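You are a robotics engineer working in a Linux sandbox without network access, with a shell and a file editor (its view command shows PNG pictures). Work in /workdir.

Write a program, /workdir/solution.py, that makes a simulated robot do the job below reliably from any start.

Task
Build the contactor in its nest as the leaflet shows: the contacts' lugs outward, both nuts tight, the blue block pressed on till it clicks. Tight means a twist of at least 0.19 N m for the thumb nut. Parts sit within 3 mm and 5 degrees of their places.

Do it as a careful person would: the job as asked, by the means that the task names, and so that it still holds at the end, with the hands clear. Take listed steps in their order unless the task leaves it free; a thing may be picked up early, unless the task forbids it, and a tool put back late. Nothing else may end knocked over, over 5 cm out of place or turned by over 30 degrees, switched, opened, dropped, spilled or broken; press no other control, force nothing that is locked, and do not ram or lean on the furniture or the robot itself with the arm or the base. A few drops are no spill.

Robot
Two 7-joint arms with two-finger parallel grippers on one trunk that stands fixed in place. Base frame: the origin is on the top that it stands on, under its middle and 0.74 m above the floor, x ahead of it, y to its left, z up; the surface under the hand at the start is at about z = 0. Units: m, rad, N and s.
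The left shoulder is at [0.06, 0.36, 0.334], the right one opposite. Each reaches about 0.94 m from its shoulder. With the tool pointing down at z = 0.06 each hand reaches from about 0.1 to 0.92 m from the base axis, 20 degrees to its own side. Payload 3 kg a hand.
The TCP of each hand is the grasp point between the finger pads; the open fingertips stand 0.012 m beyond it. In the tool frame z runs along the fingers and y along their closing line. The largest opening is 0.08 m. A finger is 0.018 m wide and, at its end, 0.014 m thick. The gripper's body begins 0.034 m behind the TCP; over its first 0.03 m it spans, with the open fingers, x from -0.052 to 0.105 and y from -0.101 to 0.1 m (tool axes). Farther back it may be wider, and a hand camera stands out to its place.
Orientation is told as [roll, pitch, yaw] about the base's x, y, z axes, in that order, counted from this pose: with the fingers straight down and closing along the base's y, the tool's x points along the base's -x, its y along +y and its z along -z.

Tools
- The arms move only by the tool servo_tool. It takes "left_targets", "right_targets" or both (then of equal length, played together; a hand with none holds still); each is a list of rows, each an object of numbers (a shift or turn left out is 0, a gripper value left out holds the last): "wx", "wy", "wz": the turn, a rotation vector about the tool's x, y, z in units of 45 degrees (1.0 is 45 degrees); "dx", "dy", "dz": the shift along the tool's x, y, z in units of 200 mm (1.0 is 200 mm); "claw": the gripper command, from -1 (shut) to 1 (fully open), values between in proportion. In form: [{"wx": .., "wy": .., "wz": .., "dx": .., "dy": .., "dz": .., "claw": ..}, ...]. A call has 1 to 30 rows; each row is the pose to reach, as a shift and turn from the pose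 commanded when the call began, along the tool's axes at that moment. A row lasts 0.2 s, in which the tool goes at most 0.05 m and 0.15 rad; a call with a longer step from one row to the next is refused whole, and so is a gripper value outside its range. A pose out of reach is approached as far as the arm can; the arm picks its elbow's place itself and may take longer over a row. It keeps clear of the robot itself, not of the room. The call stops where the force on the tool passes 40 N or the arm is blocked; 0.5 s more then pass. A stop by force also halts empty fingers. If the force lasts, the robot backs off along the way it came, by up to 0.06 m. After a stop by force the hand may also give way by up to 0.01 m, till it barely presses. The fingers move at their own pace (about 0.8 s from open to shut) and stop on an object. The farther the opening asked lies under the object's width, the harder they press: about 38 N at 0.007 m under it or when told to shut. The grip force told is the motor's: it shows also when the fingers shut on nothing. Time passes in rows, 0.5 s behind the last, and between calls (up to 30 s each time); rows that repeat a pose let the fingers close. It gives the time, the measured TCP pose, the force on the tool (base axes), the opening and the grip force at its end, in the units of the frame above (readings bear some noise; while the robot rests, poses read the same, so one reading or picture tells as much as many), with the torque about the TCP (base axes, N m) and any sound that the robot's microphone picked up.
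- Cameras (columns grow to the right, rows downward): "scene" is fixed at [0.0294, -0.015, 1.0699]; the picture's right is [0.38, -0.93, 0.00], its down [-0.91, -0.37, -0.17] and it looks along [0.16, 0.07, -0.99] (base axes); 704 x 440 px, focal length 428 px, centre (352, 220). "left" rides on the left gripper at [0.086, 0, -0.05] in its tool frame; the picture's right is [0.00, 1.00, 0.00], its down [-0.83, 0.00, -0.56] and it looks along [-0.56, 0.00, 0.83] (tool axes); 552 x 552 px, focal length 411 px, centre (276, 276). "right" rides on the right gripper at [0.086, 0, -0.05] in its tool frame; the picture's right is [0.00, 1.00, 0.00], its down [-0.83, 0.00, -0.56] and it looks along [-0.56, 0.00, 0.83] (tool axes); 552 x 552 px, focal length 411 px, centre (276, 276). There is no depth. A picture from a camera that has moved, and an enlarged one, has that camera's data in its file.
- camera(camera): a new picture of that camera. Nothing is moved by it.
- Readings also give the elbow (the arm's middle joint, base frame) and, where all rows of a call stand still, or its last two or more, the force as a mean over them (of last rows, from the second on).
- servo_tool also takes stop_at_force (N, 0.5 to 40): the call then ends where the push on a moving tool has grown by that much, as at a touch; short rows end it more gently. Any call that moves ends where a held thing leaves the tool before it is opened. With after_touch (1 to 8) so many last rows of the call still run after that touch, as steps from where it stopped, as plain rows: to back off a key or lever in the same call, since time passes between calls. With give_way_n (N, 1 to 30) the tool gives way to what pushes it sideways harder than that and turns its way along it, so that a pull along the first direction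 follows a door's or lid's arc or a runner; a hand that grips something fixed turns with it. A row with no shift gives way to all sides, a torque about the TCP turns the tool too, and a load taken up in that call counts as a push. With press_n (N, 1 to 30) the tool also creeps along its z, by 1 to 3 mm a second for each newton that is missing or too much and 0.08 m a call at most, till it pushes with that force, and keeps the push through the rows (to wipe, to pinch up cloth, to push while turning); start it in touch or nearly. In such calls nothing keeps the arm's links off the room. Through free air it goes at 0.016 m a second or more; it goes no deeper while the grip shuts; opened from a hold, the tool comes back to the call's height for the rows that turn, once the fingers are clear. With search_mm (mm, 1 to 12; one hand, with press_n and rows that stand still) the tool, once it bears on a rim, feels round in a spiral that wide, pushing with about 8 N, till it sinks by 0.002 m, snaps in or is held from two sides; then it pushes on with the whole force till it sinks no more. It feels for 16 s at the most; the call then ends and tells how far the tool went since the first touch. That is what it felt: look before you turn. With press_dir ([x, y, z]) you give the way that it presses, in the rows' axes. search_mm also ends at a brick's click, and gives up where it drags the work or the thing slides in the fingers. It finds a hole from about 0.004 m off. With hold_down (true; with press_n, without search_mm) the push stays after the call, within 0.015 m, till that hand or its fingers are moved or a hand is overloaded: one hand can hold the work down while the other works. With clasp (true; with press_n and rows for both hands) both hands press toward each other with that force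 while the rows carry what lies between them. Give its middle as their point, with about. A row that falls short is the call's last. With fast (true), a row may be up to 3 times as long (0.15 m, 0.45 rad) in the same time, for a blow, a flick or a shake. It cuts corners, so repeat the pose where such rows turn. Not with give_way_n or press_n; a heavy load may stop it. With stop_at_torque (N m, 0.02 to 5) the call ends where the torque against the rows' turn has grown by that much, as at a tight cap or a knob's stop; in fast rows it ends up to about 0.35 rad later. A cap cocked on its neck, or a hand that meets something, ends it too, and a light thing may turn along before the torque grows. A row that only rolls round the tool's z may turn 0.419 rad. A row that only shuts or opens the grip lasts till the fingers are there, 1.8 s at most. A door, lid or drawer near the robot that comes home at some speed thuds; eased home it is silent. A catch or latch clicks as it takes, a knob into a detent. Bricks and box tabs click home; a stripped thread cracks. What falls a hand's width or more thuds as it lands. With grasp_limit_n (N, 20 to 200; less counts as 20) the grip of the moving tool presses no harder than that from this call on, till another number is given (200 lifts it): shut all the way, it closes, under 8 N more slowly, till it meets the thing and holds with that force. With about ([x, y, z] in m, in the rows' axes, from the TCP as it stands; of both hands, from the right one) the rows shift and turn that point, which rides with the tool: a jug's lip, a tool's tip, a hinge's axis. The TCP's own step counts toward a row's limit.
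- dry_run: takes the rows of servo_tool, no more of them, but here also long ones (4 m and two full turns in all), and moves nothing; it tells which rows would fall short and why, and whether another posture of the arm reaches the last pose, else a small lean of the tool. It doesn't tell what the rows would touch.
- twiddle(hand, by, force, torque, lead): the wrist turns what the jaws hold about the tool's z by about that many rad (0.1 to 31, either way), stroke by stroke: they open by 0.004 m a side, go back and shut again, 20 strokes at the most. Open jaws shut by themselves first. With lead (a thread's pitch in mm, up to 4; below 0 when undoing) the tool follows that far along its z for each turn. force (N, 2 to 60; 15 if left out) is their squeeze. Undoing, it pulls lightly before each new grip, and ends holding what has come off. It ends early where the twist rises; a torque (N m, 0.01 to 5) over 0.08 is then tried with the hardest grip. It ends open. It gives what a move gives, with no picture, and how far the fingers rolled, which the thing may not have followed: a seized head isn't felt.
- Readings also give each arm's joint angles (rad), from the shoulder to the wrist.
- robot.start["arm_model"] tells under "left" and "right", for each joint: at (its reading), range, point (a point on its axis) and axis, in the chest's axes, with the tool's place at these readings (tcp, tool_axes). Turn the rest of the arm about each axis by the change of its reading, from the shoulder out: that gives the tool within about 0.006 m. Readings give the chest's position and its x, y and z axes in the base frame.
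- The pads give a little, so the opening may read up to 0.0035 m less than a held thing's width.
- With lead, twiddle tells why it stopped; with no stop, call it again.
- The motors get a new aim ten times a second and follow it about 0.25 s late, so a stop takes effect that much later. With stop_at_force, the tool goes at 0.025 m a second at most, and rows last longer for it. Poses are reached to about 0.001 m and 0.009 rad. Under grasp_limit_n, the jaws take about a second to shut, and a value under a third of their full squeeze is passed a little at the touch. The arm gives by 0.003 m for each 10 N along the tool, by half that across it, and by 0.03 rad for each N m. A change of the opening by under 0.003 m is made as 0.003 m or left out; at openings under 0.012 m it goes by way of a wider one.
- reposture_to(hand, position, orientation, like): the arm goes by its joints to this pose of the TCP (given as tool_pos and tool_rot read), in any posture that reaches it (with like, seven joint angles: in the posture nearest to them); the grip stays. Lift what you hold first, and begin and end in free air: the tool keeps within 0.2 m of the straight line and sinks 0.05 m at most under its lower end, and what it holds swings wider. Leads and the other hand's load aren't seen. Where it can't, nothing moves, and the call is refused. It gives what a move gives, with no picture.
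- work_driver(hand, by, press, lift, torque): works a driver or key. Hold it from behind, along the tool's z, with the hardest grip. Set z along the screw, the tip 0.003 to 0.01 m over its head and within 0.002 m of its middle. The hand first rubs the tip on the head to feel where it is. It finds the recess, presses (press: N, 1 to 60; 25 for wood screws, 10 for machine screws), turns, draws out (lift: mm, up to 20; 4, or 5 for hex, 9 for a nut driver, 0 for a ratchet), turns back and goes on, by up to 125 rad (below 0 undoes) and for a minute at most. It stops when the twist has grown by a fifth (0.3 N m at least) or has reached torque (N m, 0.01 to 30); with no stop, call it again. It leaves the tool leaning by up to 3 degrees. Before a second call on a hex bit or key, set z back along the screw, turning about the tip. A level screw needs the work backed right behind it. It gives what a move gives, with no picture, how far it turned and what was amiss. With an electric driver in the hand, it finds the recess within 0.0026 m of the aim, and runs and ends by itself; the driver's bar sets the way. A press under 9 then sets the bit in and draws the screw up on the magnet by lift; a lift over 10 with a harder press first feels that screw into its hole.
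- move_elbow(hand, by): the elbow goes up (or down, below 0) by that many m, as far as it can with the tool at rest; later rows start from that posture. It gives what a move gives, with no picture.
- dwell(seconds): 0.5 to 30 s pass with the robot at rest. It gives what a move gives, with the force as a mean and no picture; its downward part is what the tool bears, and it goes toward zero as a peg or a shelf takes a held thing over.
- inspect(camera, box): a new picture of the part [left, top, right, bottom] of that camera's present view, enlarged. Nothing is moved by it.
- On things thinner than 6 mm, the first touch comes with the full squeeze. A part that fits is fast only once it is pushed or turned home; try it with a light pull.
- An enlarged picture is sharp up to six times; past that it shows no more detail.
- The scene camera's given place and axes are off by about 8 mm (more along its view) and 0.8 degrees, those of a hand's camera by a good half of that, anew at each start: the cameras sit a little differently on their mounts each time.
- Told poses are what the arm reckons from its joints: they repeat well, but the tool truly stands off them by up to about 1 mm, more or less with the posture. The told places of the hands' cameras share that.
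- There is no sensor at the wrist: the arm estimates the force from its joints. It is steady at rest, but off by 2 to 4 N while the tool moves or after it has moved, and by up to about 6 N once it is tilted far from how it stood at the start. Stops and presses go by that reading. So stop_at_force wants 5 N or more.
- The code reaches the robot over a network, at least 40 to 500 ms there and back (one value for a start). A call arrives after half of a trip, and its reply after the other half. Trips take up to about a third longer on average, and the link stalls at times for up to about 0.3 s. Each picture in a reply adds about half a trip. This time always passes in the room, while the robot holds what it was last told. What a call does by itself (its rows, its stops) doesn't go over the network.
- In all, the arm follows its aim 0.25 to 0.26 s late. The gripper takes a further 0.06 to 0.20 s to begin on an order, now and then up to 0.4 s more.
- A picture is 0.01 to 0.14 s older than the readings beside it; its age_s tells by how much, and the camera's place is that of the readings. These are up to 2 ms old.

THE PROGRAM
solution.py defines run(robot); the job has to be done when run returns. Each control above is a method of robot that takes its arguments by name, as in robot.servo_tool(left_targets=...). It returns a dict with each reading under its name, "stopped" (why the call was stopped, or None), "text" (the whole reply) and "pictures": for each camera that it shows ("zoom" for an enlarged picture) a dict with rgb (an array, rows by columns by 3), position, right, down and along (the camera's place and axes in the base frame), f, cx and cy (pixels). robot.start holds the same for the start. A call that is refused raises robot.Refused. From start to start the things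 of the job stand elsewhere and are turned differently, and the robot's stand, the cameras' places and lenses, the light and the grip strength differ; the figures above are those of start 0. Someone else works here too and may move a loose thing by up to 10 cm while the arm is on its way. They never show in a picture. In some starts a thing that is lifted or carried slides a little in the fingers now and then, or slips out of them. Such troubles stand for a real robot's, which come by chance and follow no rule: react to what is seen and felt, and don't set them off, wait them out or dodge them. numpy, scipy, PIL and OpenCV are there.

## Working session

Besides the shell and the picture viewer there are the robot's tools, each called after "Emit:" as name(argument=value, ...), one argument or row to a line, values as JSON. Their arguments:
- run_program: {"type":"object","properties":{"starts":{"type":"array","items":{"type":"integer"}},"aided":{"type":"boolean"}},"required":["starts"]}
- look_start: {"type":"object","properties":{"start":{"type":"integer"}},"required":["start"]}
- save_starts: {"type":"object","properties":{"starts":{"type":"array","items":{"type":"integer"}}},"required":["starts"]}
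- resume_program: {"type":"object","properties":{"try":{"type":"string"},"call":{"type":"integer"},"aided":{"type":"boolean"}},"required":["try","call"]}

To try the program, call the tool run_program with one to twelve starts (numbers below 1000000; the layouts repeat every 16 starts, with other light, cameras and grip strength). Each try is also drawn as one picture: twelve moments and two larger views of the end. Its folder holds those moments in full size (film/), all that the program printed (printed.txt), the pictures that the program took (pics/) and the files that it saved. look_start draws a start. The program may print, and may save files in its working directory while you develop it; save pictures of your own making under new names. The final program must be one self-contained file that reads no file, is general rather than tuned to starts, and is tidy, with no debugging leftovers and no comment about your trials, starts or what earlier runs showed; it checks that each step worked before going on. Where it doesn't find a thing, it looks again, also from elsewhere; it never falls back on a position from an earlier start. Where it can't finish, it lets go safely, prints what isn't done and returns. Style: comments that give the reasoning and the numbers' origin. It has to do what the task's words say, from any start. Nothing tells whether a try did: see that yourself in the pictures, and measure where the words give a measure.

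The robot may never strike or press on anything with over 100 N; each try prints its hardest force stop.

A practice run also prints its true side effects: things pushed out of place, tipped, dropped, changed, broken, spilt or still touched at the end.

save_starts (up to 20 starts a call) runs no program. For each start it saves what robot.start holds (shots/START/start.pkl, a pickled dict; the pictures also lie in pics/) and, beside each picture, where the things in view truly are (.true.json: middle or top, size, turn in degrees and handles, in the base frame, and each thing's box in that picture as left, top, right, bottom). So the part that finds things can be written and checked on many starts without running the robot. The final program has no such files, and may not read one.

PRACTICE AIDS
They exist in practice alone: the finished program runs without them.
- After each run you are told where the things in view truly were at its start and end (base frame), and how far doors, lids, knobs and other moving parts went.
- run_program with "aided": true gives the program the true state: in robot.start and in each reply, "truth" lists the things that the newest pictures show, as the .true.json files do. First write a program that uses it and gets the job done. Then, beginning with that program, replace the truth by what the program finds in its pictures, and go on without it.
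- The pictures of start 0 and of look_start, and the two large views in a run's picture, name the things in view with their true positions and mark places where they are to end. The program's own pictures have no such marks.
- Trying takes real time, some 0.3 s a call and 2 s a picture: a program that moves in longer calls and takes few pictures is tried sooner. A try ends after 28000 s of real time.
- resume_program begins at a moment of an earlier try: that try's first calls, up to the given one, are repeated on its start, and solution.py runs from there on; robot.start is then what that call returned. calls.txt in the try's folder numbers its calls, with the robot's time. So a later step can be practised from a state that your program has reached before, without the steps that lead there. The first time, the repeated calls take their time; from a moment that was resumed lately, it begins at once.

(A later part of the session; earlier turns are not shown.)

View /workdir/runs/068_start151/film.png

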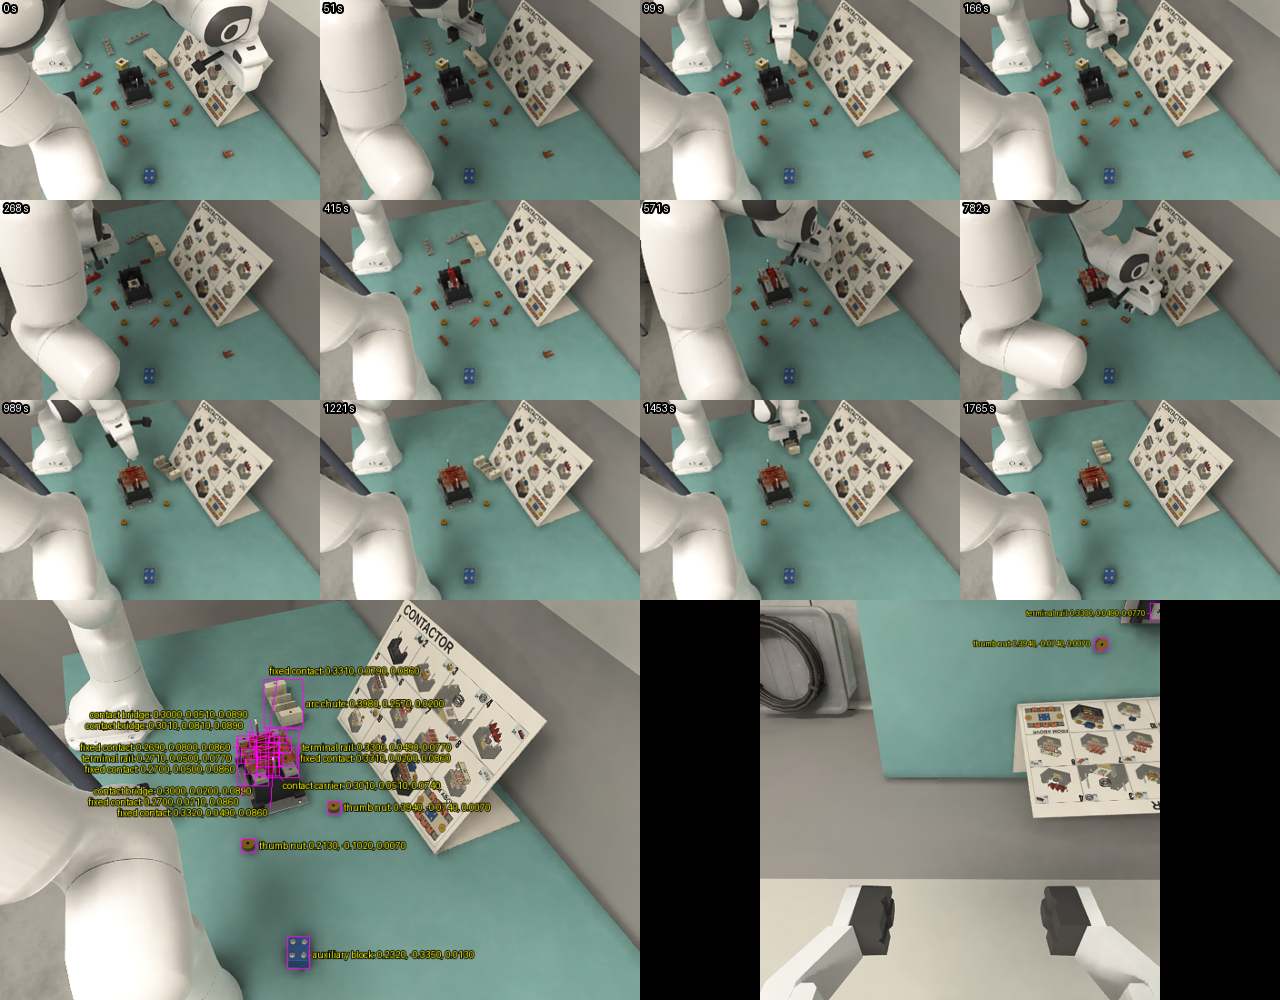

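```bash
cd /workdir && cat src/20_models.py src/25_shapes.py; ls runs/068_start151/pics | sed -n 500,520p
```

```text
# ------------------------------------------------------------ solid models
# A model is a list of pieces.  A piece may have a convex body ("corners" and
# "planes"), sharp "edges", and "wires": centre lines with a radius, whose
# outline depends on where they are seen from.

def prism(low, high):
    low, high = np.array(low, float) * MM, np.array(high, float) * MM
    sides = unit(np.cross(np.roll(low, -1, 0) - low, high - low))
    planes = np.vstack([np.c_[sides, (sides * low).sum(1)],
                        [0, 0, -1, -low[0, 2]], [0, 0, 1, high[0, 2]]])
    edges = [np.stack([rim, np.roll(rim, -1, 0)], 1) for rim in (low, high)]
    return {"planes": planes, "corners": np.vstack([low, high]),
            "edges": np.concatenate(edges + [np.stack([low, high], 1)])}


def box(x, y, length, width, z0, z1, top=None):
    """An upright box about (x, y); top gives its upper size where it tapers."""
    def rim(a, b, z):
        return [(x + i * a / 2, y + j * b / 2, z) for i, j in ((1, -1), (1, 1), (-1, 1), (-1, -1))]
    return prism(rim(length, width, z0), rim(*(top or (length, width)), z1))


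def circle(x, y, diameter, z, count):
    angles = np.arange(count) * 2 * np.pi / count
    return np.c_[x + diameter / 2 * np.cos(angles), y + diameter / 2 * np.sin(angles), np.full(count, z)]


def hoop(x, y, diameter, z, wire=0.0):
    """A level circle: the rim of a bore or, with a wire radius, a turn of a spring."""
    count = max(12, int(1.5 * diameter))
    rim = circle(x, y, diameter / np.cos(np.pi / count), z, count) * MM
    return {"wires": [(a, b, wire * MM) for a, b in zip(rim, np.roll(rim, -1, 0))]}


def rod(x, y, diameter, z0, z1):
    body = prism(circle(x, y, diameter, z0, 8), circle(x, y, diameter, z1, 8))
    axis = np.array([(x, y, z0), (x, y, z1)]) * MM
    return {"planes": body["planes"], "corners": body["corners"], "wires": [(*axis, diameter / 2 * MM)]}


def pin(x, y, z0, z1):
    """Pins and studs are all 5 mm thick and taper to 3 mm at the tip."""
    return [rod(x, y, 5, z0, z1 - 2), hoop(x, y, 5, z0), hoop(x, y, 3, z1)]


def square_ring(outer, inner, z0, z1):
    middle, wall = (outer + inner) / 4, (outer - inner) / 2
    return ([box(s * middle, 0, wall, outer, z0, z1) for s in BOTH]
            + [box(0, s * middle, inner, wall, z0, z1) for s in BOTH])


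class Shape:
    """A model, with points strewn along all of its edges."""

    def __init__(self, pieces, spacing=1.5):
        bodies = [p for p in pieces if "planes" in p]
        most = max(len(p["planes"]) for p in bodies)
        self.planes = np.array([np.resize(p["planes"], (most, 4)) for p in bodies])
        self.hulls = [p["corners"] for p in bodies]
        self.low, self.high = np.vstack(self.hulls).min(0), np.vstack(self.hulls).max(0)
        self.middle = (self.low + self.high) / 2

        def strew(a, b, radius=0.0):
            count = max(1, int(norm(b - a) / (spacing * MM)))
            points = a + np.outer((np.arange(count) + 0.5) / count, b - a)
            return np.c_[points, np.tile(np.r_[unit(b - a), radius], (count, 1))]

        marks = [strew(a, b, s * radius) for p in pieces for a, b, radius in p.get("wires", ())
                 for s in (BOTH if radius else (1,))]
        for a, b in (edge for p in pieces for edge in p.get("edges", ())):
            # Where pieces join flush there is no edge: two or all four of the
            # quarters round the line are then filled.
            line = strew(a, b)
            u = unit(np.cross(b - a, (1, 0, 0) if abs(line[0, 5]) > 0.7 else (0, 0, 1)))
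            v = np.cross(line[0, 3:6], u)
            filled = sum(self.holds(line[:, :3] + 0.25 * MM * (i * u + j * v)) for i in BOTH for j in BOTH)
            marks.append(line[(filled < 2) | (filled == 3)])
        marks = np.vstack(marks)
        self.points, self.tangents, self.radii = marks[:, :3], marks[:, 3:6], marks[:, 6:]

    def holds(self, points):
        return ((self.planes[..., :3] @ points.T - self.planes[..., 3:]).max(1) < 0).any(0).astype(int)

    def near(self, point, margin):
        return bool(((point > self.low - margin) & (point < self.high + margin)).all())

    def outline(self, eye):
        return self.points + self.radii * unit(np.cross(self.tangents, self.points - eye))

    def hides(self, points, eye):
        """Which points have this body between them and the eye (shrunk a little, to spare its own edges)."""
        rays = unit(points - eye)
        near = norm(np.cross(rays, self.middle - eye), axis=1) < norm(self.high - self.low) / 2
        gap = self.planes[..., 3:] - 0.15 * MM - self.planes[..., :3] @ points[near].T
        rate = self.planes[..., :3] @ (eye - points[near]).T
        cut = gap / np.where(abs(rate) < 1e-12, 1e-12, rate)
        enter = np.where(rate <= -1e-12, cut, 0).max(1)
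        leave = np.where(rate > -1e-12, cut, 1).min(1)
        hidden = np.zeros(len(points), bool)
        hidden[near] = (enter < leave).any(0)
        return hidden


# All sizes below were measured in hand-camera pictures taken from several sides.
# Each model has its origin under its middle, on the face that it stands on.

def frame_model():
    """The magnet frame as it stands in the nest, 6 mm over the mat; x runs from wall to wall."""
    pieces = [box(0, 0, 132, 89.8, 6, 12), box(0, 0, 18, 18, 12, 44), box(0, 0, 18, 18, 44, 46, (16, 16))]
    for s in BOTH:
        pieces += [box(s * 55.05, 0, 21.9, 89.8, 12, 50), box(s * 58.35, 0, 15.3, 89.8, 50, 66),
                   box(0, s * 43.1, 88.2, 3.6, 12, 21.8), box(s * 37, 0, 7.8, 17.8, 12, 45.9)]
        pieces += pin(s * 58, 0, 66, 119.6)
        for t in BOTH:
            pieces += [box(s * 47.4, t * 27.8, 6.6, 34.2, 50, 66)] + pin(s * 58, t * 30, 66, 74)
    return pieces


def nest_model():
    pieces = [box(0, 0, 184, 110, 0, 6)]
    for s, t in itertools.product(BOTH, BOTH):
        pieces += [box(s * 70.5, t * 42.5, 8, 22, 6, 18), box(s * 59, t * 49.5, 15, 8, 6, 18)]
    return pieces


def coil_model():
    return square_ring(42, 19.4, 0, 2.5) + square_ring(37.8, 19.4, 2.5, 25.4) + square_ring(42, 19.4, 25.4, 27.9)


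def spring_model():
    # The body is what a mask of the mat shows of it; the turns hide too little to matter.
    body = prism(circle(0, 0, 31.6, 0, 16), circle(0, 0, 31.6, 14, 16))
    return [{"planes": body["planes"] * (1, 1, 1, 0), "corners": body["corners"]},
            *(hoop(0, 0, 29, z, 1.3) for z in (1.3, 7, 12.7))]


def carrier_model():
    pieces = [box(0, 0, 81.8, 19.6, 0, 7), box(0, 0, 100, 19.9, 7, 12.2)]
    for x in (-30, 0, 30):
        pieces += [box(x, 0, 13.8, 17.8, 12.2, 28.4), box(x, 0, 5, 13.9, 28.4, 37.5),
                   box(x, 0, 5, 13.9, 37.5, 39.9, (3.1, 12))]
    return pieces


def rail_model():
    pieces = [box(0, 0, 131.9, 25.9, 0, 9.9)]
    for s in BOTH:
        pieces += [hoop(s * 58, 0, 6.1, 9.9), box(s * 15, 0, 6.3, 25.6, 9.9, 13.9),
                   box(s * 43.1, 0, 2.5, 25.6, 9.9, 13.9)]
    return pieces + [piece for x in (-30, 0, 30) for piece in pin(x, 0, 9.9, 22)]


def contact_model():
    """The origin is in the bore; the lug stands at -y, the silver pad lies at +y."""
    return [box(0, -1, 20.8, 33.9, 0, 2.9), box(0, -16.5, 20.8, 2.9, 2.9, 18.9),
            hoop(0, 0, 6.4, 2.9), hoop(0, 10, 8, 3.2)]


def bridge_model():
    return ([box(s * 5.5, 0, 4.8, 45.8, 0, 2.9) for s in BOTH] + [box(0, s * 15.3, 6.2, 15.2, 0, 2.9) for s in BOTH]
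            + [box(s * 7.03, 0, 1.74, 45.8, 2.9, 10.9) for s in BOTH])


def chute_model():
    pieces = [box(0, 0, 132, 49.9, 26.2, 31.9), box(0, 0, 22, 12, 31.9, 38.5)]
    for s in BOTH:
        pieces += [box(s * 56.55, 0, 18.9, 49.9, 0, 26.2), box(s * 15, 0, 2.9, 49.8, 7, 26.2),
                   hoop(s * 58, 0, 6.4, 31.9)]
    return pieces


def nut_model():
    body = prism(circle(0, 0, 24.4, 4, 16), circle(0, 0, 24.4, 14, 16))
    return [{**rod(0, 0, 24.4, 4, 14), "planes": body["planes"], "corners": body["corners"]}, rod(0, 0, 12, 0, 4),
            hoop(0, 0, 24.4, 4), hoop(0, 0, 24.4, 14), hoop(0, 0, 5.6, 14)]


def block_model():
    """Four screws on top, and underneath the pocket that takes the chute's head."""
    pocket = {"wires": [(a, b, 0) for a, b in box(0, 0, 22.8, 12.8, 0, 7)["edges"][:4]]}
    screws = [hoop(s * 11, t * 9, diameter, z) for s in BOTH for t in BOTH
              for diameter, z in ((8.6, 26.2), (5.4, 28.2))]
    return [box(0, 0, 39.8, 32, 0, 26.2), pocket, *screws]


def skin(pieces, spacing):
    """Points all over the faces of box-like pieces."""
    points = []
    for low, high in (piece["corners"].reshape(2, 4, 3) for piece in pieces):
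        sizes = norm([high[1] - high[0], high[2] - high[1], high[0] - low[0]], axis=1)
        shares = np.array(list(itertools.product(*(np.linspace(0, 1, int(s / spacing / MM) + 2) for s in sizes))))
        u, v, w = shares[(shares % 1 == 0).any(1)].T[..., None]
        below, above = (rim[0] + u * (rim[1] - rim[0]) + v * (rim[2] - rim[1]) for rim in (low, high))
        points.append(below + w * (above - below))
    return np.vstack(points)


def leaflet_model():
    """A tent board; x runs along its ridge."""
    return [box(0, 0, 416, 180, 0, 265, (416, 2))]


def plinth_model():
    """The foot of the camera's post, which stands on the base frame's origin."""
    return [prism(circle(0, 0, 97, 0, 16), circle(0, 0, 97, 45, 16)), box(0, 0, 64, 64, 45, 61)]


def finger_model(opening, extra=0.0):
    """Both fingers in the hand's frame: origin at the TCP, z up the hand, x toward the camera."""
    def rim(side, width, thickness, z):
        near, far = opening / 2, opening / 2 + thickness + extra
        ends = (near, far, far, near) if side > 0 else (-far, -near, -near, -far)
        return [(i * (width / 2 + extra), y, z) for i, y in zip((1, 1, -1, -1), ends)]
    return [prism(rim(s, *low), rim(s, *high)) for s in BOTH
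            for low, high in (((18, 14.5, -12), (22, 26, 21)), ((22, 26, 21), (22, 26, 34)))]


def palm_model():
    """The gripper's body, its cable box, and the camera with its bracket."""
    return [box(0, 0, 40, 200, 34, 50, (54, 204)), box(0, 0, 54, 204, 50, 105), box(-41, 0, 22, 28, 44, 83),
            box(44, 0, 34, 20, 76, 100), box(70, 0, 18, 20, 68, 90), box(93, 0, 30, 28, 49, 84)]


def flange_points(diameter, z0, z1, spacing):
    """Points round the arm's last links, over the gripper."""
    count = int(np.pi * diameter / spacing)
    return np.vstack([circle(0, 0, diameter, z, count) for z in np.arange(z0, z1 + 1, spacing)]) * MM


SHAPES = {"frame": Shape(frame_model(), 2.5), "nest": Shape(nest_model(), 3),
          "stand": Shape(frame_model() + nest_model(), 3),
          "leaflet": Shape(leaflet_model(), 5), "plinth": Shape(plinth_model(), 5),
          "coil": Shape(coil_model()), "spring": Shape(spring_model()), "carrier": Shape(carrier_model()),
          "rail": Shape(rail_model()), "contact": Shape(contact_model(), 1), "bridge": Shape(bridge_model(), 1),
          "chute": Shape(chute_model()), "nut": Shape(nut_model(), 1), "block": Shape(block_model())}

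# The turn after which a thing looks the same again, in degrees; round things have none.
PERIODS = {"stand": 180, "leaflet": 180, "coil": 90, "spring": 0, "carrier": 180, "rail": 180,
           "contact": 360, "bridge": 180, "chute": 180, "nut": 0, "block": 180}

# Typical colours once grey is balanced out, as log(red / green) and log(blue / green).
TINTS = {"stand": (0, 0), "coil": (0.09, -0.17), "spring": (-0.06, 0), "carrier": (1.0, -0.02), "rail": (0, 0),
         "contact": (0.5, -0.32), "bridge": (0.54, -0.32), "chute": (0.04, -0.09), "nut": (0.24, -0.82),
         "block": (-0.31, 0.38), "mat": (-0.28, -0.01)}

# A part that has fallen lies turned about its x or its y axis.  For each such axis: the angles at
# which it can rest (degrees), a point where it can be pinched along that axis, and its width there.
X, Y = np.eye(3)[:2]
FALLS = {
    "coil": [(X, (90,), (0, 0, 14), 40)],
    "spring": [(X, (90,), (0, 0, 7), 31.6)],
    "carrier": [(X, (90,), (0, 0, 25), 73.8)],
    "rail": [(X, (90,), (0, 0, 26), 65)],
    "contact": [(X, (90, 207), (0, -12, 5), 20.8), (Y, (90,), (0, -16.5, 14), 2.9), (-Y, (90,), (0, -16.5, 14), 2.9)],
    "bridge": [(Y, (90, 180), (0, 0, 5), 45.8), (X, (90,), (0, 0, 5), 15.8)],
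    "chute": [(X, (90,), (0, 0, 44), 22)],
    "nut": [(X, (90, 180), (0, 0, 9), 24.4)],
    "block": [(X, (90, 180), (0, 0, 13), 39.8), (Y, (90,), (0, 0, 13), 32)],
}
# T is the part's pose over its spot on the mat; a turn back about the axis leads to the rest numbered back.
Rest = namedtuple("Rest", "T axis point width back")


def grounded(kind, axes):
    """The pose of a part that is turned like this, with its middle over the origin and its lowest corner on the mat."""
    shape = SHAPES[kind]
    return pose((*-axes[:2] @ shape.middle, -(np.vstack(shape.hulls) @ axes[2]).min()), axes)


@lru_cache(None)
def rests(kind):
    """The ways in which a thing can lie on the mat; number 0 is upright."""
    found = [Rest(np.eye(4), None, None, None, 0)]
    for axis, angles, point, width in FALLS.get(kind, ()):
        for i, angle in enumerate(angles):
            T = grounded(kind, turn(*axis * angle * DEG))
            found.append(Rest(T, axis, carry(T, np.array(point) * MM) / MM, width, len(found) - 1 if i else 0))
    return found

644_left.png
648_left.json
648_left.png
650_left.json
650_left.png
652_left.json
652_left.png
654_left.json
654_left.png
657_left.json
657_left.png
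661_left.json
661_left.png
666_left.json
666_left.png
670_left.json
670_left.png
672_left.json
672_left.png
674_left.json
674_left.png
```

```bash
cd /workdir && cat src/40_finding.py
```

```text
# ---------------------------------------------------------- finding things

def fill(canvas, outlines, value=1):
    for pixels in outlines:
        corners = np.round(np.clip(pixels, -2e4, 2e4) * 16).astype(np.int32)
        cv2.fillConvexPoly(canvas, cv2.convexHull(corners), value, shift=4)
    return canvas


def plugged(mask):
    """Fills a mask's holes: bores count as part of the thing round them, as they do in View.solid."""
    outlines, _ = cv2.findContours(mask, cv2.RETR_EXTERNAL, cv2.CHAIN_APPROX_SIMPLE)
    return cv2.drawContours(mask, outlines, -1, 1, cv2.FILLED)


def disc(radius):
    return cv2.getStructuringElement(cv2.MORPH_ELLIPSE, (2 * radius + 1, 2 * radius + 1))


def shrunk(image, factor):
    return cv2.resize(image, None, fx=factor, fy=factor, interpolation=cv2.INTER_AREA)


def silhouette(view, things):
    canvas = np.zeros_like(view.solid)
    for thing in things:
        hulls = (carry(thing.T, hull) for hull in thing.shape.hulls)
        ahead = [view.project(hull) for hull in hulls if carry(inv(view.T), hull)[:, 2].max() > 0]
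        canvas |= plugged(fill(np.zeros_like(canvas), ahead))
    return canvas


def white_balance(view):
    """The gains for red, green and blue that undo a camera's colour cast: the fingers are plain grey."""
    grey = view.rgb[cv2.erode(silhouette(view, view.fingers), disc(15)) > 0].mean(0)
    return grey[1] / grey


def stencil(outlines, rim):
    """A silhouette and the band round it, and where their picture begins."""
    everything = np.vstack(outlines)
    corner = np.floor(everything.min(0)).astype(int) - rim - 1
    size = np.ceil(everything.max(0)).astype(int) + rim + 2 - corner
    inner = plugged(fill(np.zeros(size[::-1], np.uint8), [pixels - corner for pixels in outlines]))
    return inner, cv2.dilate(inner, disc(rim)) - inner, corner


def best_match(signs, inner, band):
    match = cv2.matchTemplate(signs, np.float32(inner / inner.sum() - band / band.sum()) / 2, cv2.TM_CCORR)
    _, score, _, place = cv2.minMaxLoc(match)
    return score, np.array(place)


def window(image, corner, size):
    """A cut-out that may reach over the picture's border, where it is zero."""
    return cv2.warpAffine(image, np.c_[np.eye(2), -corner], tuple(int(n) for n in size), flags=cv2.INTER_NEAREST)


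def evidence(view, known):
    """+1 where something unknown stands, -1 on bare mat, 0 where known things are in the way."""
    signs = 2 * view.solid.astype(np.float32) - 1
    signs[(cv2.dilate(silhouette(view, [*known, *view.fingers]), disc(3)) > 0) & (signs > 0)] = 0
    return signs


def tinted(tint, kind):
    """How well a tint suits a kind of thing.  Glare washes a colour out, so strong colours get more tolerance."""
    return np.exp(-(norm(tint - TINTS[kind], axis=-1) / (0.3 + 0.8 * norm(TINTS[kind]))) ** 4)


def likeness(view, thing, signs):
    """How well a thing fills its silhouette, how bare the mat is round it, and how true its colour is."""
    outlines = [view.project(carry(thing.T, hull)) for hull in thing.shape.hulls]
    if not view.inside(np.vstack(outlines)).any():
        return 0.0, 0.0, 0.0
    inner, band, corner = stencil(outlines, max(2, int(4 * MM * view.scale(thing.T[:3, 3]))))
    cut, tint = (window(image, corner, inner.shape[::-1]) for image in (signs, view.tint))
    mine = (inner > 0) & (cut > 0)
    if not mine.any():
        return cut[inner > 0].mean(), 0.0, 0.0
    return cut[inner > 0].mean(), -cut[band > 0].mean(), tinted(np.median(tint[mine], 0), thing.kind)


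def guesses(view, signs, blob, kind, rest):
    """The poses of a thing, lying on the mat like rest, whose silhouettes match a blob best."""
    shape = SHAPES[kind]
    middle = carry(rest, shape.middle)
    pixel, area = blob.mean(0), len(blob)
    spot = view.ground(pixel, middle[2])
    shrink = min(1.0, 45 / area ** 0.5)
    small = shrunk(signs, shrink)
    play = int(np.ptp(blob, axis=0).max() * shrink * 0.4) + 2
    period = PERIODS[kind] if abs(rest[2, 2]) > 0.95 else 360
    yaws, found = np.arange(0, max(period, 1), 7.5) * DEG, []
    for yaw in yaws:
        T = flat(*spot, yaw) @ pose(-middle) @ rest
        outlines = [(view.project(carry(T, hull)) + 0.5) * shrink - 0.5 for hull in shape.hulls]
        if not 0.12 < cv2.contourArea(cv2.convexHull(np.vstack(outlines).astype(np.float32))) / area / shrink ** 2 < 3:
            found.append((-1, T))
            continue
        inner, band, corner = stencil(outlines, 3)
        cut = window(small, corner - play, np.array(inner.shape[::-1]) + 2 * play)
        score, place = best_match(cut, inner, band)
        found.append((score, pose(view.ground(pixel + (place - play) / shrink, middle[2]) - spot) @ T))
    scores = np.array([score for score, _ in found])
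    peaks = (scores >= np.roll(scores, 1)) & (scores >= np.roll(scores, -1)) & (scores > max(0.55, scores.max() - 0.1))
    return [found[i][1] for i in np.argsort(-scores) if peaks[i]][:4]


def settle(view, thing, others, play=2):
    """Fits a thing that lies on the mat, within play steps of 1.5 mm; it may turn, but hardly rise or tilt."""
    blur, freedom = max(0.75, 0.8 / (MM * view.scale(thing.T[:3, 3]))), thing.freedom(3, 0.1, 5)
    steps, place = span(play, 2 * blur), pose(thing.T[:3, 3])
    poses = place @ lattice(steps, steps, 0, 0, 0, span(freedom[3:].any(), 3)) @ inv(place) @ thing.T
    sureness, thing.T = best_fit(view, thing, poses, freedom, others, blur, play - 1)
    return sureness


def rate(view, thing, signs, others):
    """Fits a thing that lies on the mat.  Gives its rating by silhouette, colour and edges, and its merit.

    The rating favours a face with few edges; the merit counts the edges that are borne out, against those that are not.
    """
    sureness = settle(view, thing, others)
    filled, bare, colour = likeness(view, thing, signs)
    outline = (filled + bare) / 2 * colour
    merit = outline ** 2 * (sureness - 0.35) * len(view.visible(thing, others)) * (0.8 if thing.rest() else 1)
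    return outline * sureness ** 0.5, merit


def identify(view, signs, blob, choice, known):
    """The thing that explains a blob best, out of a choice of kinds and rests, with its rating."""
    # From too far off nothing can be told; a part shows at least 150 square mm, and the stand under 70000.
    scale = MM * view.scale(view.ground(blob.mean(0))) if len(blob) >= 100 else 0
    if scale <= 0.6 or not 150 < len(blob) / scale ** 2 < 70000:
        return 0, None
    things = (Thing(kind, T) for kind, rest in choice for T in guesses(view, signs, blob, kind, rest))
    rated = [(*rate(view, thing, signs, known), thing) for thing in things if likeness(view, thing, signs)[2] > 0.3]
    rating, merit, best = max(rated, key=rating_of, default=(0, 0, None))
    # Which way up it lies, and which way round if fallen, is decided by merit, among poses that rate nearly as well.
    rivals = [(more, thing) for less, more, thing in rated
              if less > 0.8 * rating and thing.kind == best.kind and (thing.rest() or best.rest())]
    return rating, max([(merit, best), *rivals], key=rating_of)[1]


def find(view, kinds, known, fallen=()):
    """The things of these kinds that a picture shows beside the known ones, each with its rating.

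    Kinds named in fallen may lie any way up.
    """
    signs, found = evidence(view, known), []
    count, labels = cv2.connectedComponents(cv2.morphologyEx(np.uint8(signs > 0), cv2.MORPH_OPEN, disc(2)))
    choice = [(kind, rest.T) for kind in kinds for rest in rests(kind)[:None if kind in fallen else 1]]
    for label in range(1, count):
        for _ in range(3):      # things that overlap in the picture make one blob
            rating, best = identify(view, signs, np.argwhere((labels == label) & (signs > 0))[:, ::-1], choice, known)
            if rating < 0.3:
                break
            found.append((rating, best))
            signs = evidence(view, [*known, *(thing for _, thing in found)])
    return found


def attitudes(kind):
    """The ways in which a part may be turned as it lies on others: up to 45 degrees off a rest."""
    tilts = [T for T in lattice(0, 0, 0, span(3, 15), span(3, 15), 0) if tilt_of(T) < 48 * DEG]
    for rest in rests(kind):
        period = PERIODS[kind] if abs(rest.T[2, 2]) > 0.95 else 360
        for angle, tilt in itertools.product(range(0, period or 1, 15), tilts):
            yield (tilt @ flat(yaw=angle * DEG) @ rest.T)[:3, :3]


def discount(view, known):
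    """Marks the edges in a view that the known things account for, and dims them in its grain."""
    view.accounted = lines = np.zeros(view.solid.shape, np.uint8)
    for thing in known:
        _, pixels, normals = view.edges(thing, view.visible(thing, known))
        for pixel, along in zip(pixels, 2 * normals[:, ::-1] * (1, -1)):
            cv2.line(lines, *np.round([pixel - along, pixel + along]).astype(int).tolist(), 1, 3)
    view.grain = view.grain * (1 - np.float32(0.8) * lines[..., None])


def newly_borne_out(view, thing, known):
    """As borne_out, but edges that are accounted for count half: those of the assembly suit many a false pose."""
    columns, rows = np.round(view.edges(thing, view.visible(thing, known))[1]).astype(int).T
    return borne_out(view, thing, known) * (1 - 0.5 * view.accounted[rows, columns])


def suspects(view, kind, point, known):
    """Rough guesses, from one picture, at a part that lies anyhow near point; the likeliest first."""
    shape, signs, eye = SHAPES[kind], evidence(view, known), view.T[:3, 3]
    # The part is made 44 pixels long, so that half a step of turn moves its ends by about three.
    shrink = 44 / (norm(shape.high - shape.low) * view.scale(point))
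    colour = np.where(signs < 0, -1, tinted(view.tint, kind) * (3 + signs) / 4 - 0.2)
    image = shrunk(np.float32(np.dstack([view.grain, colour])), shrink)
    # All stamps are laid on all places within 80 mm that have some of the part's colour.
    centre, reach = view.project(point) * shrink, int(0.08 * view.scale(point) * shrink)
    cut = window(cv2.GaussianBlur(image, (0, 0), 1), np.round(centre) - reach - 24, [2 * reach + 48] * 2)
    patches = np.lib.stride_tricks.sliding_window_view(cut, (48, 48, 3))[:, :, 0]
    promise = cv2.blur(cut[..., 2].clip(0) * norm(cut[..., :2], axis=2), (25, 25))[24:-23, 24:-23]
    y, x = np.unravel_index(np.argsort(-promise, None)[:2500], promise.shape)
    turns, stamps = list(attitudes(kind)), []
    for axes in turns:
        thing, stamp = Thing(kind, pose(point - axes @ shape.middle, axes)), np.zeros((48, 48, 3), np.float32)
        _, pixels, normals = view.edges(thing, view.visible(thing, ()))
        inner = fill(np.zeros((48, 48), np.uint8),
                     [view.project(carry(thing.T, hull)) * shrink - centre + 24 for hull in shape.hulls])
        band = cv2.dilate(inner, disc(3)) - inner
        stamp[..., 2] = 0.25 * (inner / inner.sum() - band / band.sum())
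        cells = np.clip(np.round(pixels * shrink - centre + 24).astype(int), 0, 47)
        doubled = np.c_[normals[:, 0] ** 2 - normals[:, 1] ** 2, 2 * normals.prod(1)]
        np.add.at(stamp[..., :2], (cells[:, 1], cells[:, 0]), doubled / max(len(cells), 1))
        stamps.append(stamp.ravel())
    scores = np.array(stamps) @ patches[y, x].reshape(len(x), -1).T
    for i in np.argsort(-scores.max(1)):
        best = scores[i].argmax()
        spot = view.ground(view.project(point) + (np.array([x[best], y[best]]) - reach) / shrink, point[2])
        # Seen in another direction, a part looks the same if it is turned along with the line of sight.
        axes = turn(*np.cross(unit(point - eye), unit(spot - eye))) @ turns[i]
        yield Thing(kind, pose(spot - axes @ shape.middle, axes))


def best_move(views, thing, moves, blur):
    """Of these moves about a thing's middle, the one that suits all views best: its rating, and the thing so moved."""
    poses = pose(thing.middle()) @ moves @ pose(-thing.middle()) @ thing.T
    scores = sum(scan(view, thing, poses, (), blur) for view in views)
    return scores.max(), Thing(thing.kind, poses[scores.argmax()])


def pinned(views, thing, known):
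    """Fits a suspect to all views, from coarse to fine.  Gives its support, and the thing."""
    size = norm(thing.shape.high - thing.shape.low) / MM
    for step in (6, 4, 2):
        moves = lattice(*[span(1, step * size / 150)] * 3, *[span(1, step)] * 3)
        thing = best_move(views, thing, moves, step * size / 200)[1]
    fit(views, {thing: spread(2, 2, 2, 4, 4, 4)}, known, (1.5, 1.2, 1, 0.7, 0.5, 0.5))
    # It cannot lie within another thing or the mat, and about a third of its edges have to be in sight.
    inner = thing.middle() + 0.85 * (carry(thing.T, thing.shape.points) - thing.middle())
    clash = np.mean(sum(other.shape.holds(carry(inv(other.T), inner)) for other in known) + (inner[:, 2] < 0) > 0)
    twin = any(other.kind == thing.kind and norm(other.middle() - thing.middle()) < 4 * MM for other in known)
    marks = np.concatenate([newly_borne_out(view, thing, known) for view in views])
    return marks.sum() / max(len(marks), 0.33 * len(inner) * len(views)) - clash - twin, thing


def find_propped(views, kind, point, known):
    """The best pose that several views bear out for a part that lies anyhow near point, and its support."""
    size, rough, starts = norm(SHAPES[kind].high - SHAPES[kind].low) / MM, [], []
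    for view in views:
        discount(view, known)
    for view in views:
        for thing in itertools.islice(suspects(view, kind, point, known), 200):
            # One view does not tell the depth, nor the tilt well; the others do.
            ray = unit(thing.middle() - view.T[:3, 3])
            moves = np.array([pose(depth * MM * ray) for depth in span(16, 2.5)])
            rough.append(best_move(views, thing, moves, size / 40))
    for _, thing in sorted(rough, key=rating_of, reverse=True):
        if all(norm(untwist(inv(other.T) @ thing.T) / spread(10, 10, 10, 25, 25, 25)) > 1 for other in starts):
            starts.append(thing)
        if len(starts) == 20:
            break
    return max((pinned(views, thing, known) for thing in starts), key=rating_of, default=(0, None))


def follow(view, part, others):
    """Follows a held part by its imprint, as the camera rides with the fingers.  Gives the support.

    Between the pads a part can slide and swing about the closing line, and turn a little about the hand's axis.
    """
    hand = view.fingers[0].T
    inside, pads = inv(hand) @ part.T, hand @ flat(z=-8 * MM)
    freedom = np.kron(np.eye(2), abs(inside[:3, :3].T)) @ spread(2, 0.6, 2, 0.6, 2, 1.4)
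    freedom[5] *= bool(PERIODS[part.kind])
    fit([view], {part: 0.15 * freedom}, others, (0.7, 0.5, 0.3, 0.2))
    sureness, trial = support(view, part, others), Thing(part.kind, part.T, part.imprint)
    if sureness < 0.55:     # of a part that slid, only the edges along the slide stay put
        # A wider search would offer the edges of like parts beneath.
        for count, stride in ((3, 1.4), (3, 0.5)):
            slips = lattice(span(count, stride), 0, span(count, stride), 0, span(4, 2 * stride), span(2, 2 * stride))
            best, trial.T = best_fit(view, trial, pads @ slips @ inv(pads) @ trial.T, freedom, others, stride / 2, 10)
        if best > sureness + 0.15:
            sureness, part.T = best, trial.T
    return sureness


def sighted(view, thing, others=()):
    """Where a big thing shows in a picture whose camera may be up to 18 mm off; gives the support too."""
    poses = view.T @ lattice(span(9, 2), span(9, 2), span(1, 10), 0, 0, 0) @ inv(view.T) @ thing.T
    return best_fit(view, thing, poses, spread(4, 4, 4, 0.5, 0.5, 1), others, 1.3)


def calibrated(views, stand):
    """Corrects views of the stand, and its pose; gives the camera mount's correction and the poorest view's support."""
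    corners = np.array(list(itertools.product(*zip(stand.shape.low, stand.shape.high))))
    sightings = []
    for view in views:
        sureness, T = sighted(view, stand)
        if sureness > 0.4:
            sightings.append((view, view.project(carry(T, corners))))
    if len(sightings) < 2:
        return np.eye(4), 0.0
    # The mounts are told to be off by some 5 mm (more along the view) and half a degree; each pose, by under 1 mm.
    mount_spread, stand_spread = spread(5, 5, 8, 0.5, 0.5, 0.5), spread(10, 10, 0, 0, 0, 3)

    def misses(values):
        mount, T = twist(values[:6] * mount_spread), stand.T @ twist(values[6:] * stand_spread)
        gaps = [view.project(carry(view.T @ inv(view.T @ mount) @ T, corners)) - pixels for view, pixels in sightings]
        return np.r_[values, np.ravel(gaps) / 2]        # a sighting is good to about two pixels

    values = least_squares(misses, np.zeros(12), loss="soft_l1").x
    mount, stand.T = twist(values[:6] * mount_spread), stand.T @ twist(values[6:] * stand_spread)
    for view in views:
        view.T = view.T @ mount
    mount = mount @ fit(views, {stand: stand_spread}, (), (2, 1.5, 1.2, 1, 0.7, 0.5),
                        spread(0.4, 0.4, 0.4, 0.04, 0.04, 0.04), mount_spread)
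    return mount, min(support(view, stand) for view in views)


def far_edge(view):
    """How far ahead the mat reaches."""
    _, labels, stats, _ = cv2.connectedComponentsWithStats(cv2.morphologyEx(1 - view.solid, cv2.MORPH_OPEN, disc(4)))
    mat = labels == 1 + np.argmax(stats[1:, cv2.CC_STAT_AREA])
    return np.percentile(view.ground(np.argwhere(mat)[:, ::-1])[:, 0], 99.9)


def find_leaflet(views):
    """The leaflet faces the robot, and its foot is a patch of the mat that no view shows bare."""
    cell, origin = 3 * MM, np.array([0.3, -0.8])
    x, y = np.meshgrid(origin[0] + cell * np.arange(220), origin[1] + cell * np.arange(534))
    seen = np.array([cv2.remap(evidence(view, []), np.float32(view.project(np.dstack([x, y, 0 * x]))), None,
                               cv2.INTER_NEAREST) for view in views])
    signs = np.where(seen.min(0) < 0, -1, seen.max(0))
    found = []
    for yaw in np.arange(60, 121, 2) * DEG:
        inner, band, corner = stencil([carry(flat(yaw=yaw), SHAPES["leaflet"].hulls[0])[:, :2] / cell], 5)
        score, place = best_match(signs, inner, band)
        found.append((score, flat(*(origin + (place - corner) * cell), 0, yaw)))
    score, T = max(found, key=rating_of)
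    return Thing("leaflet", T) if score > 0.25 else None
```

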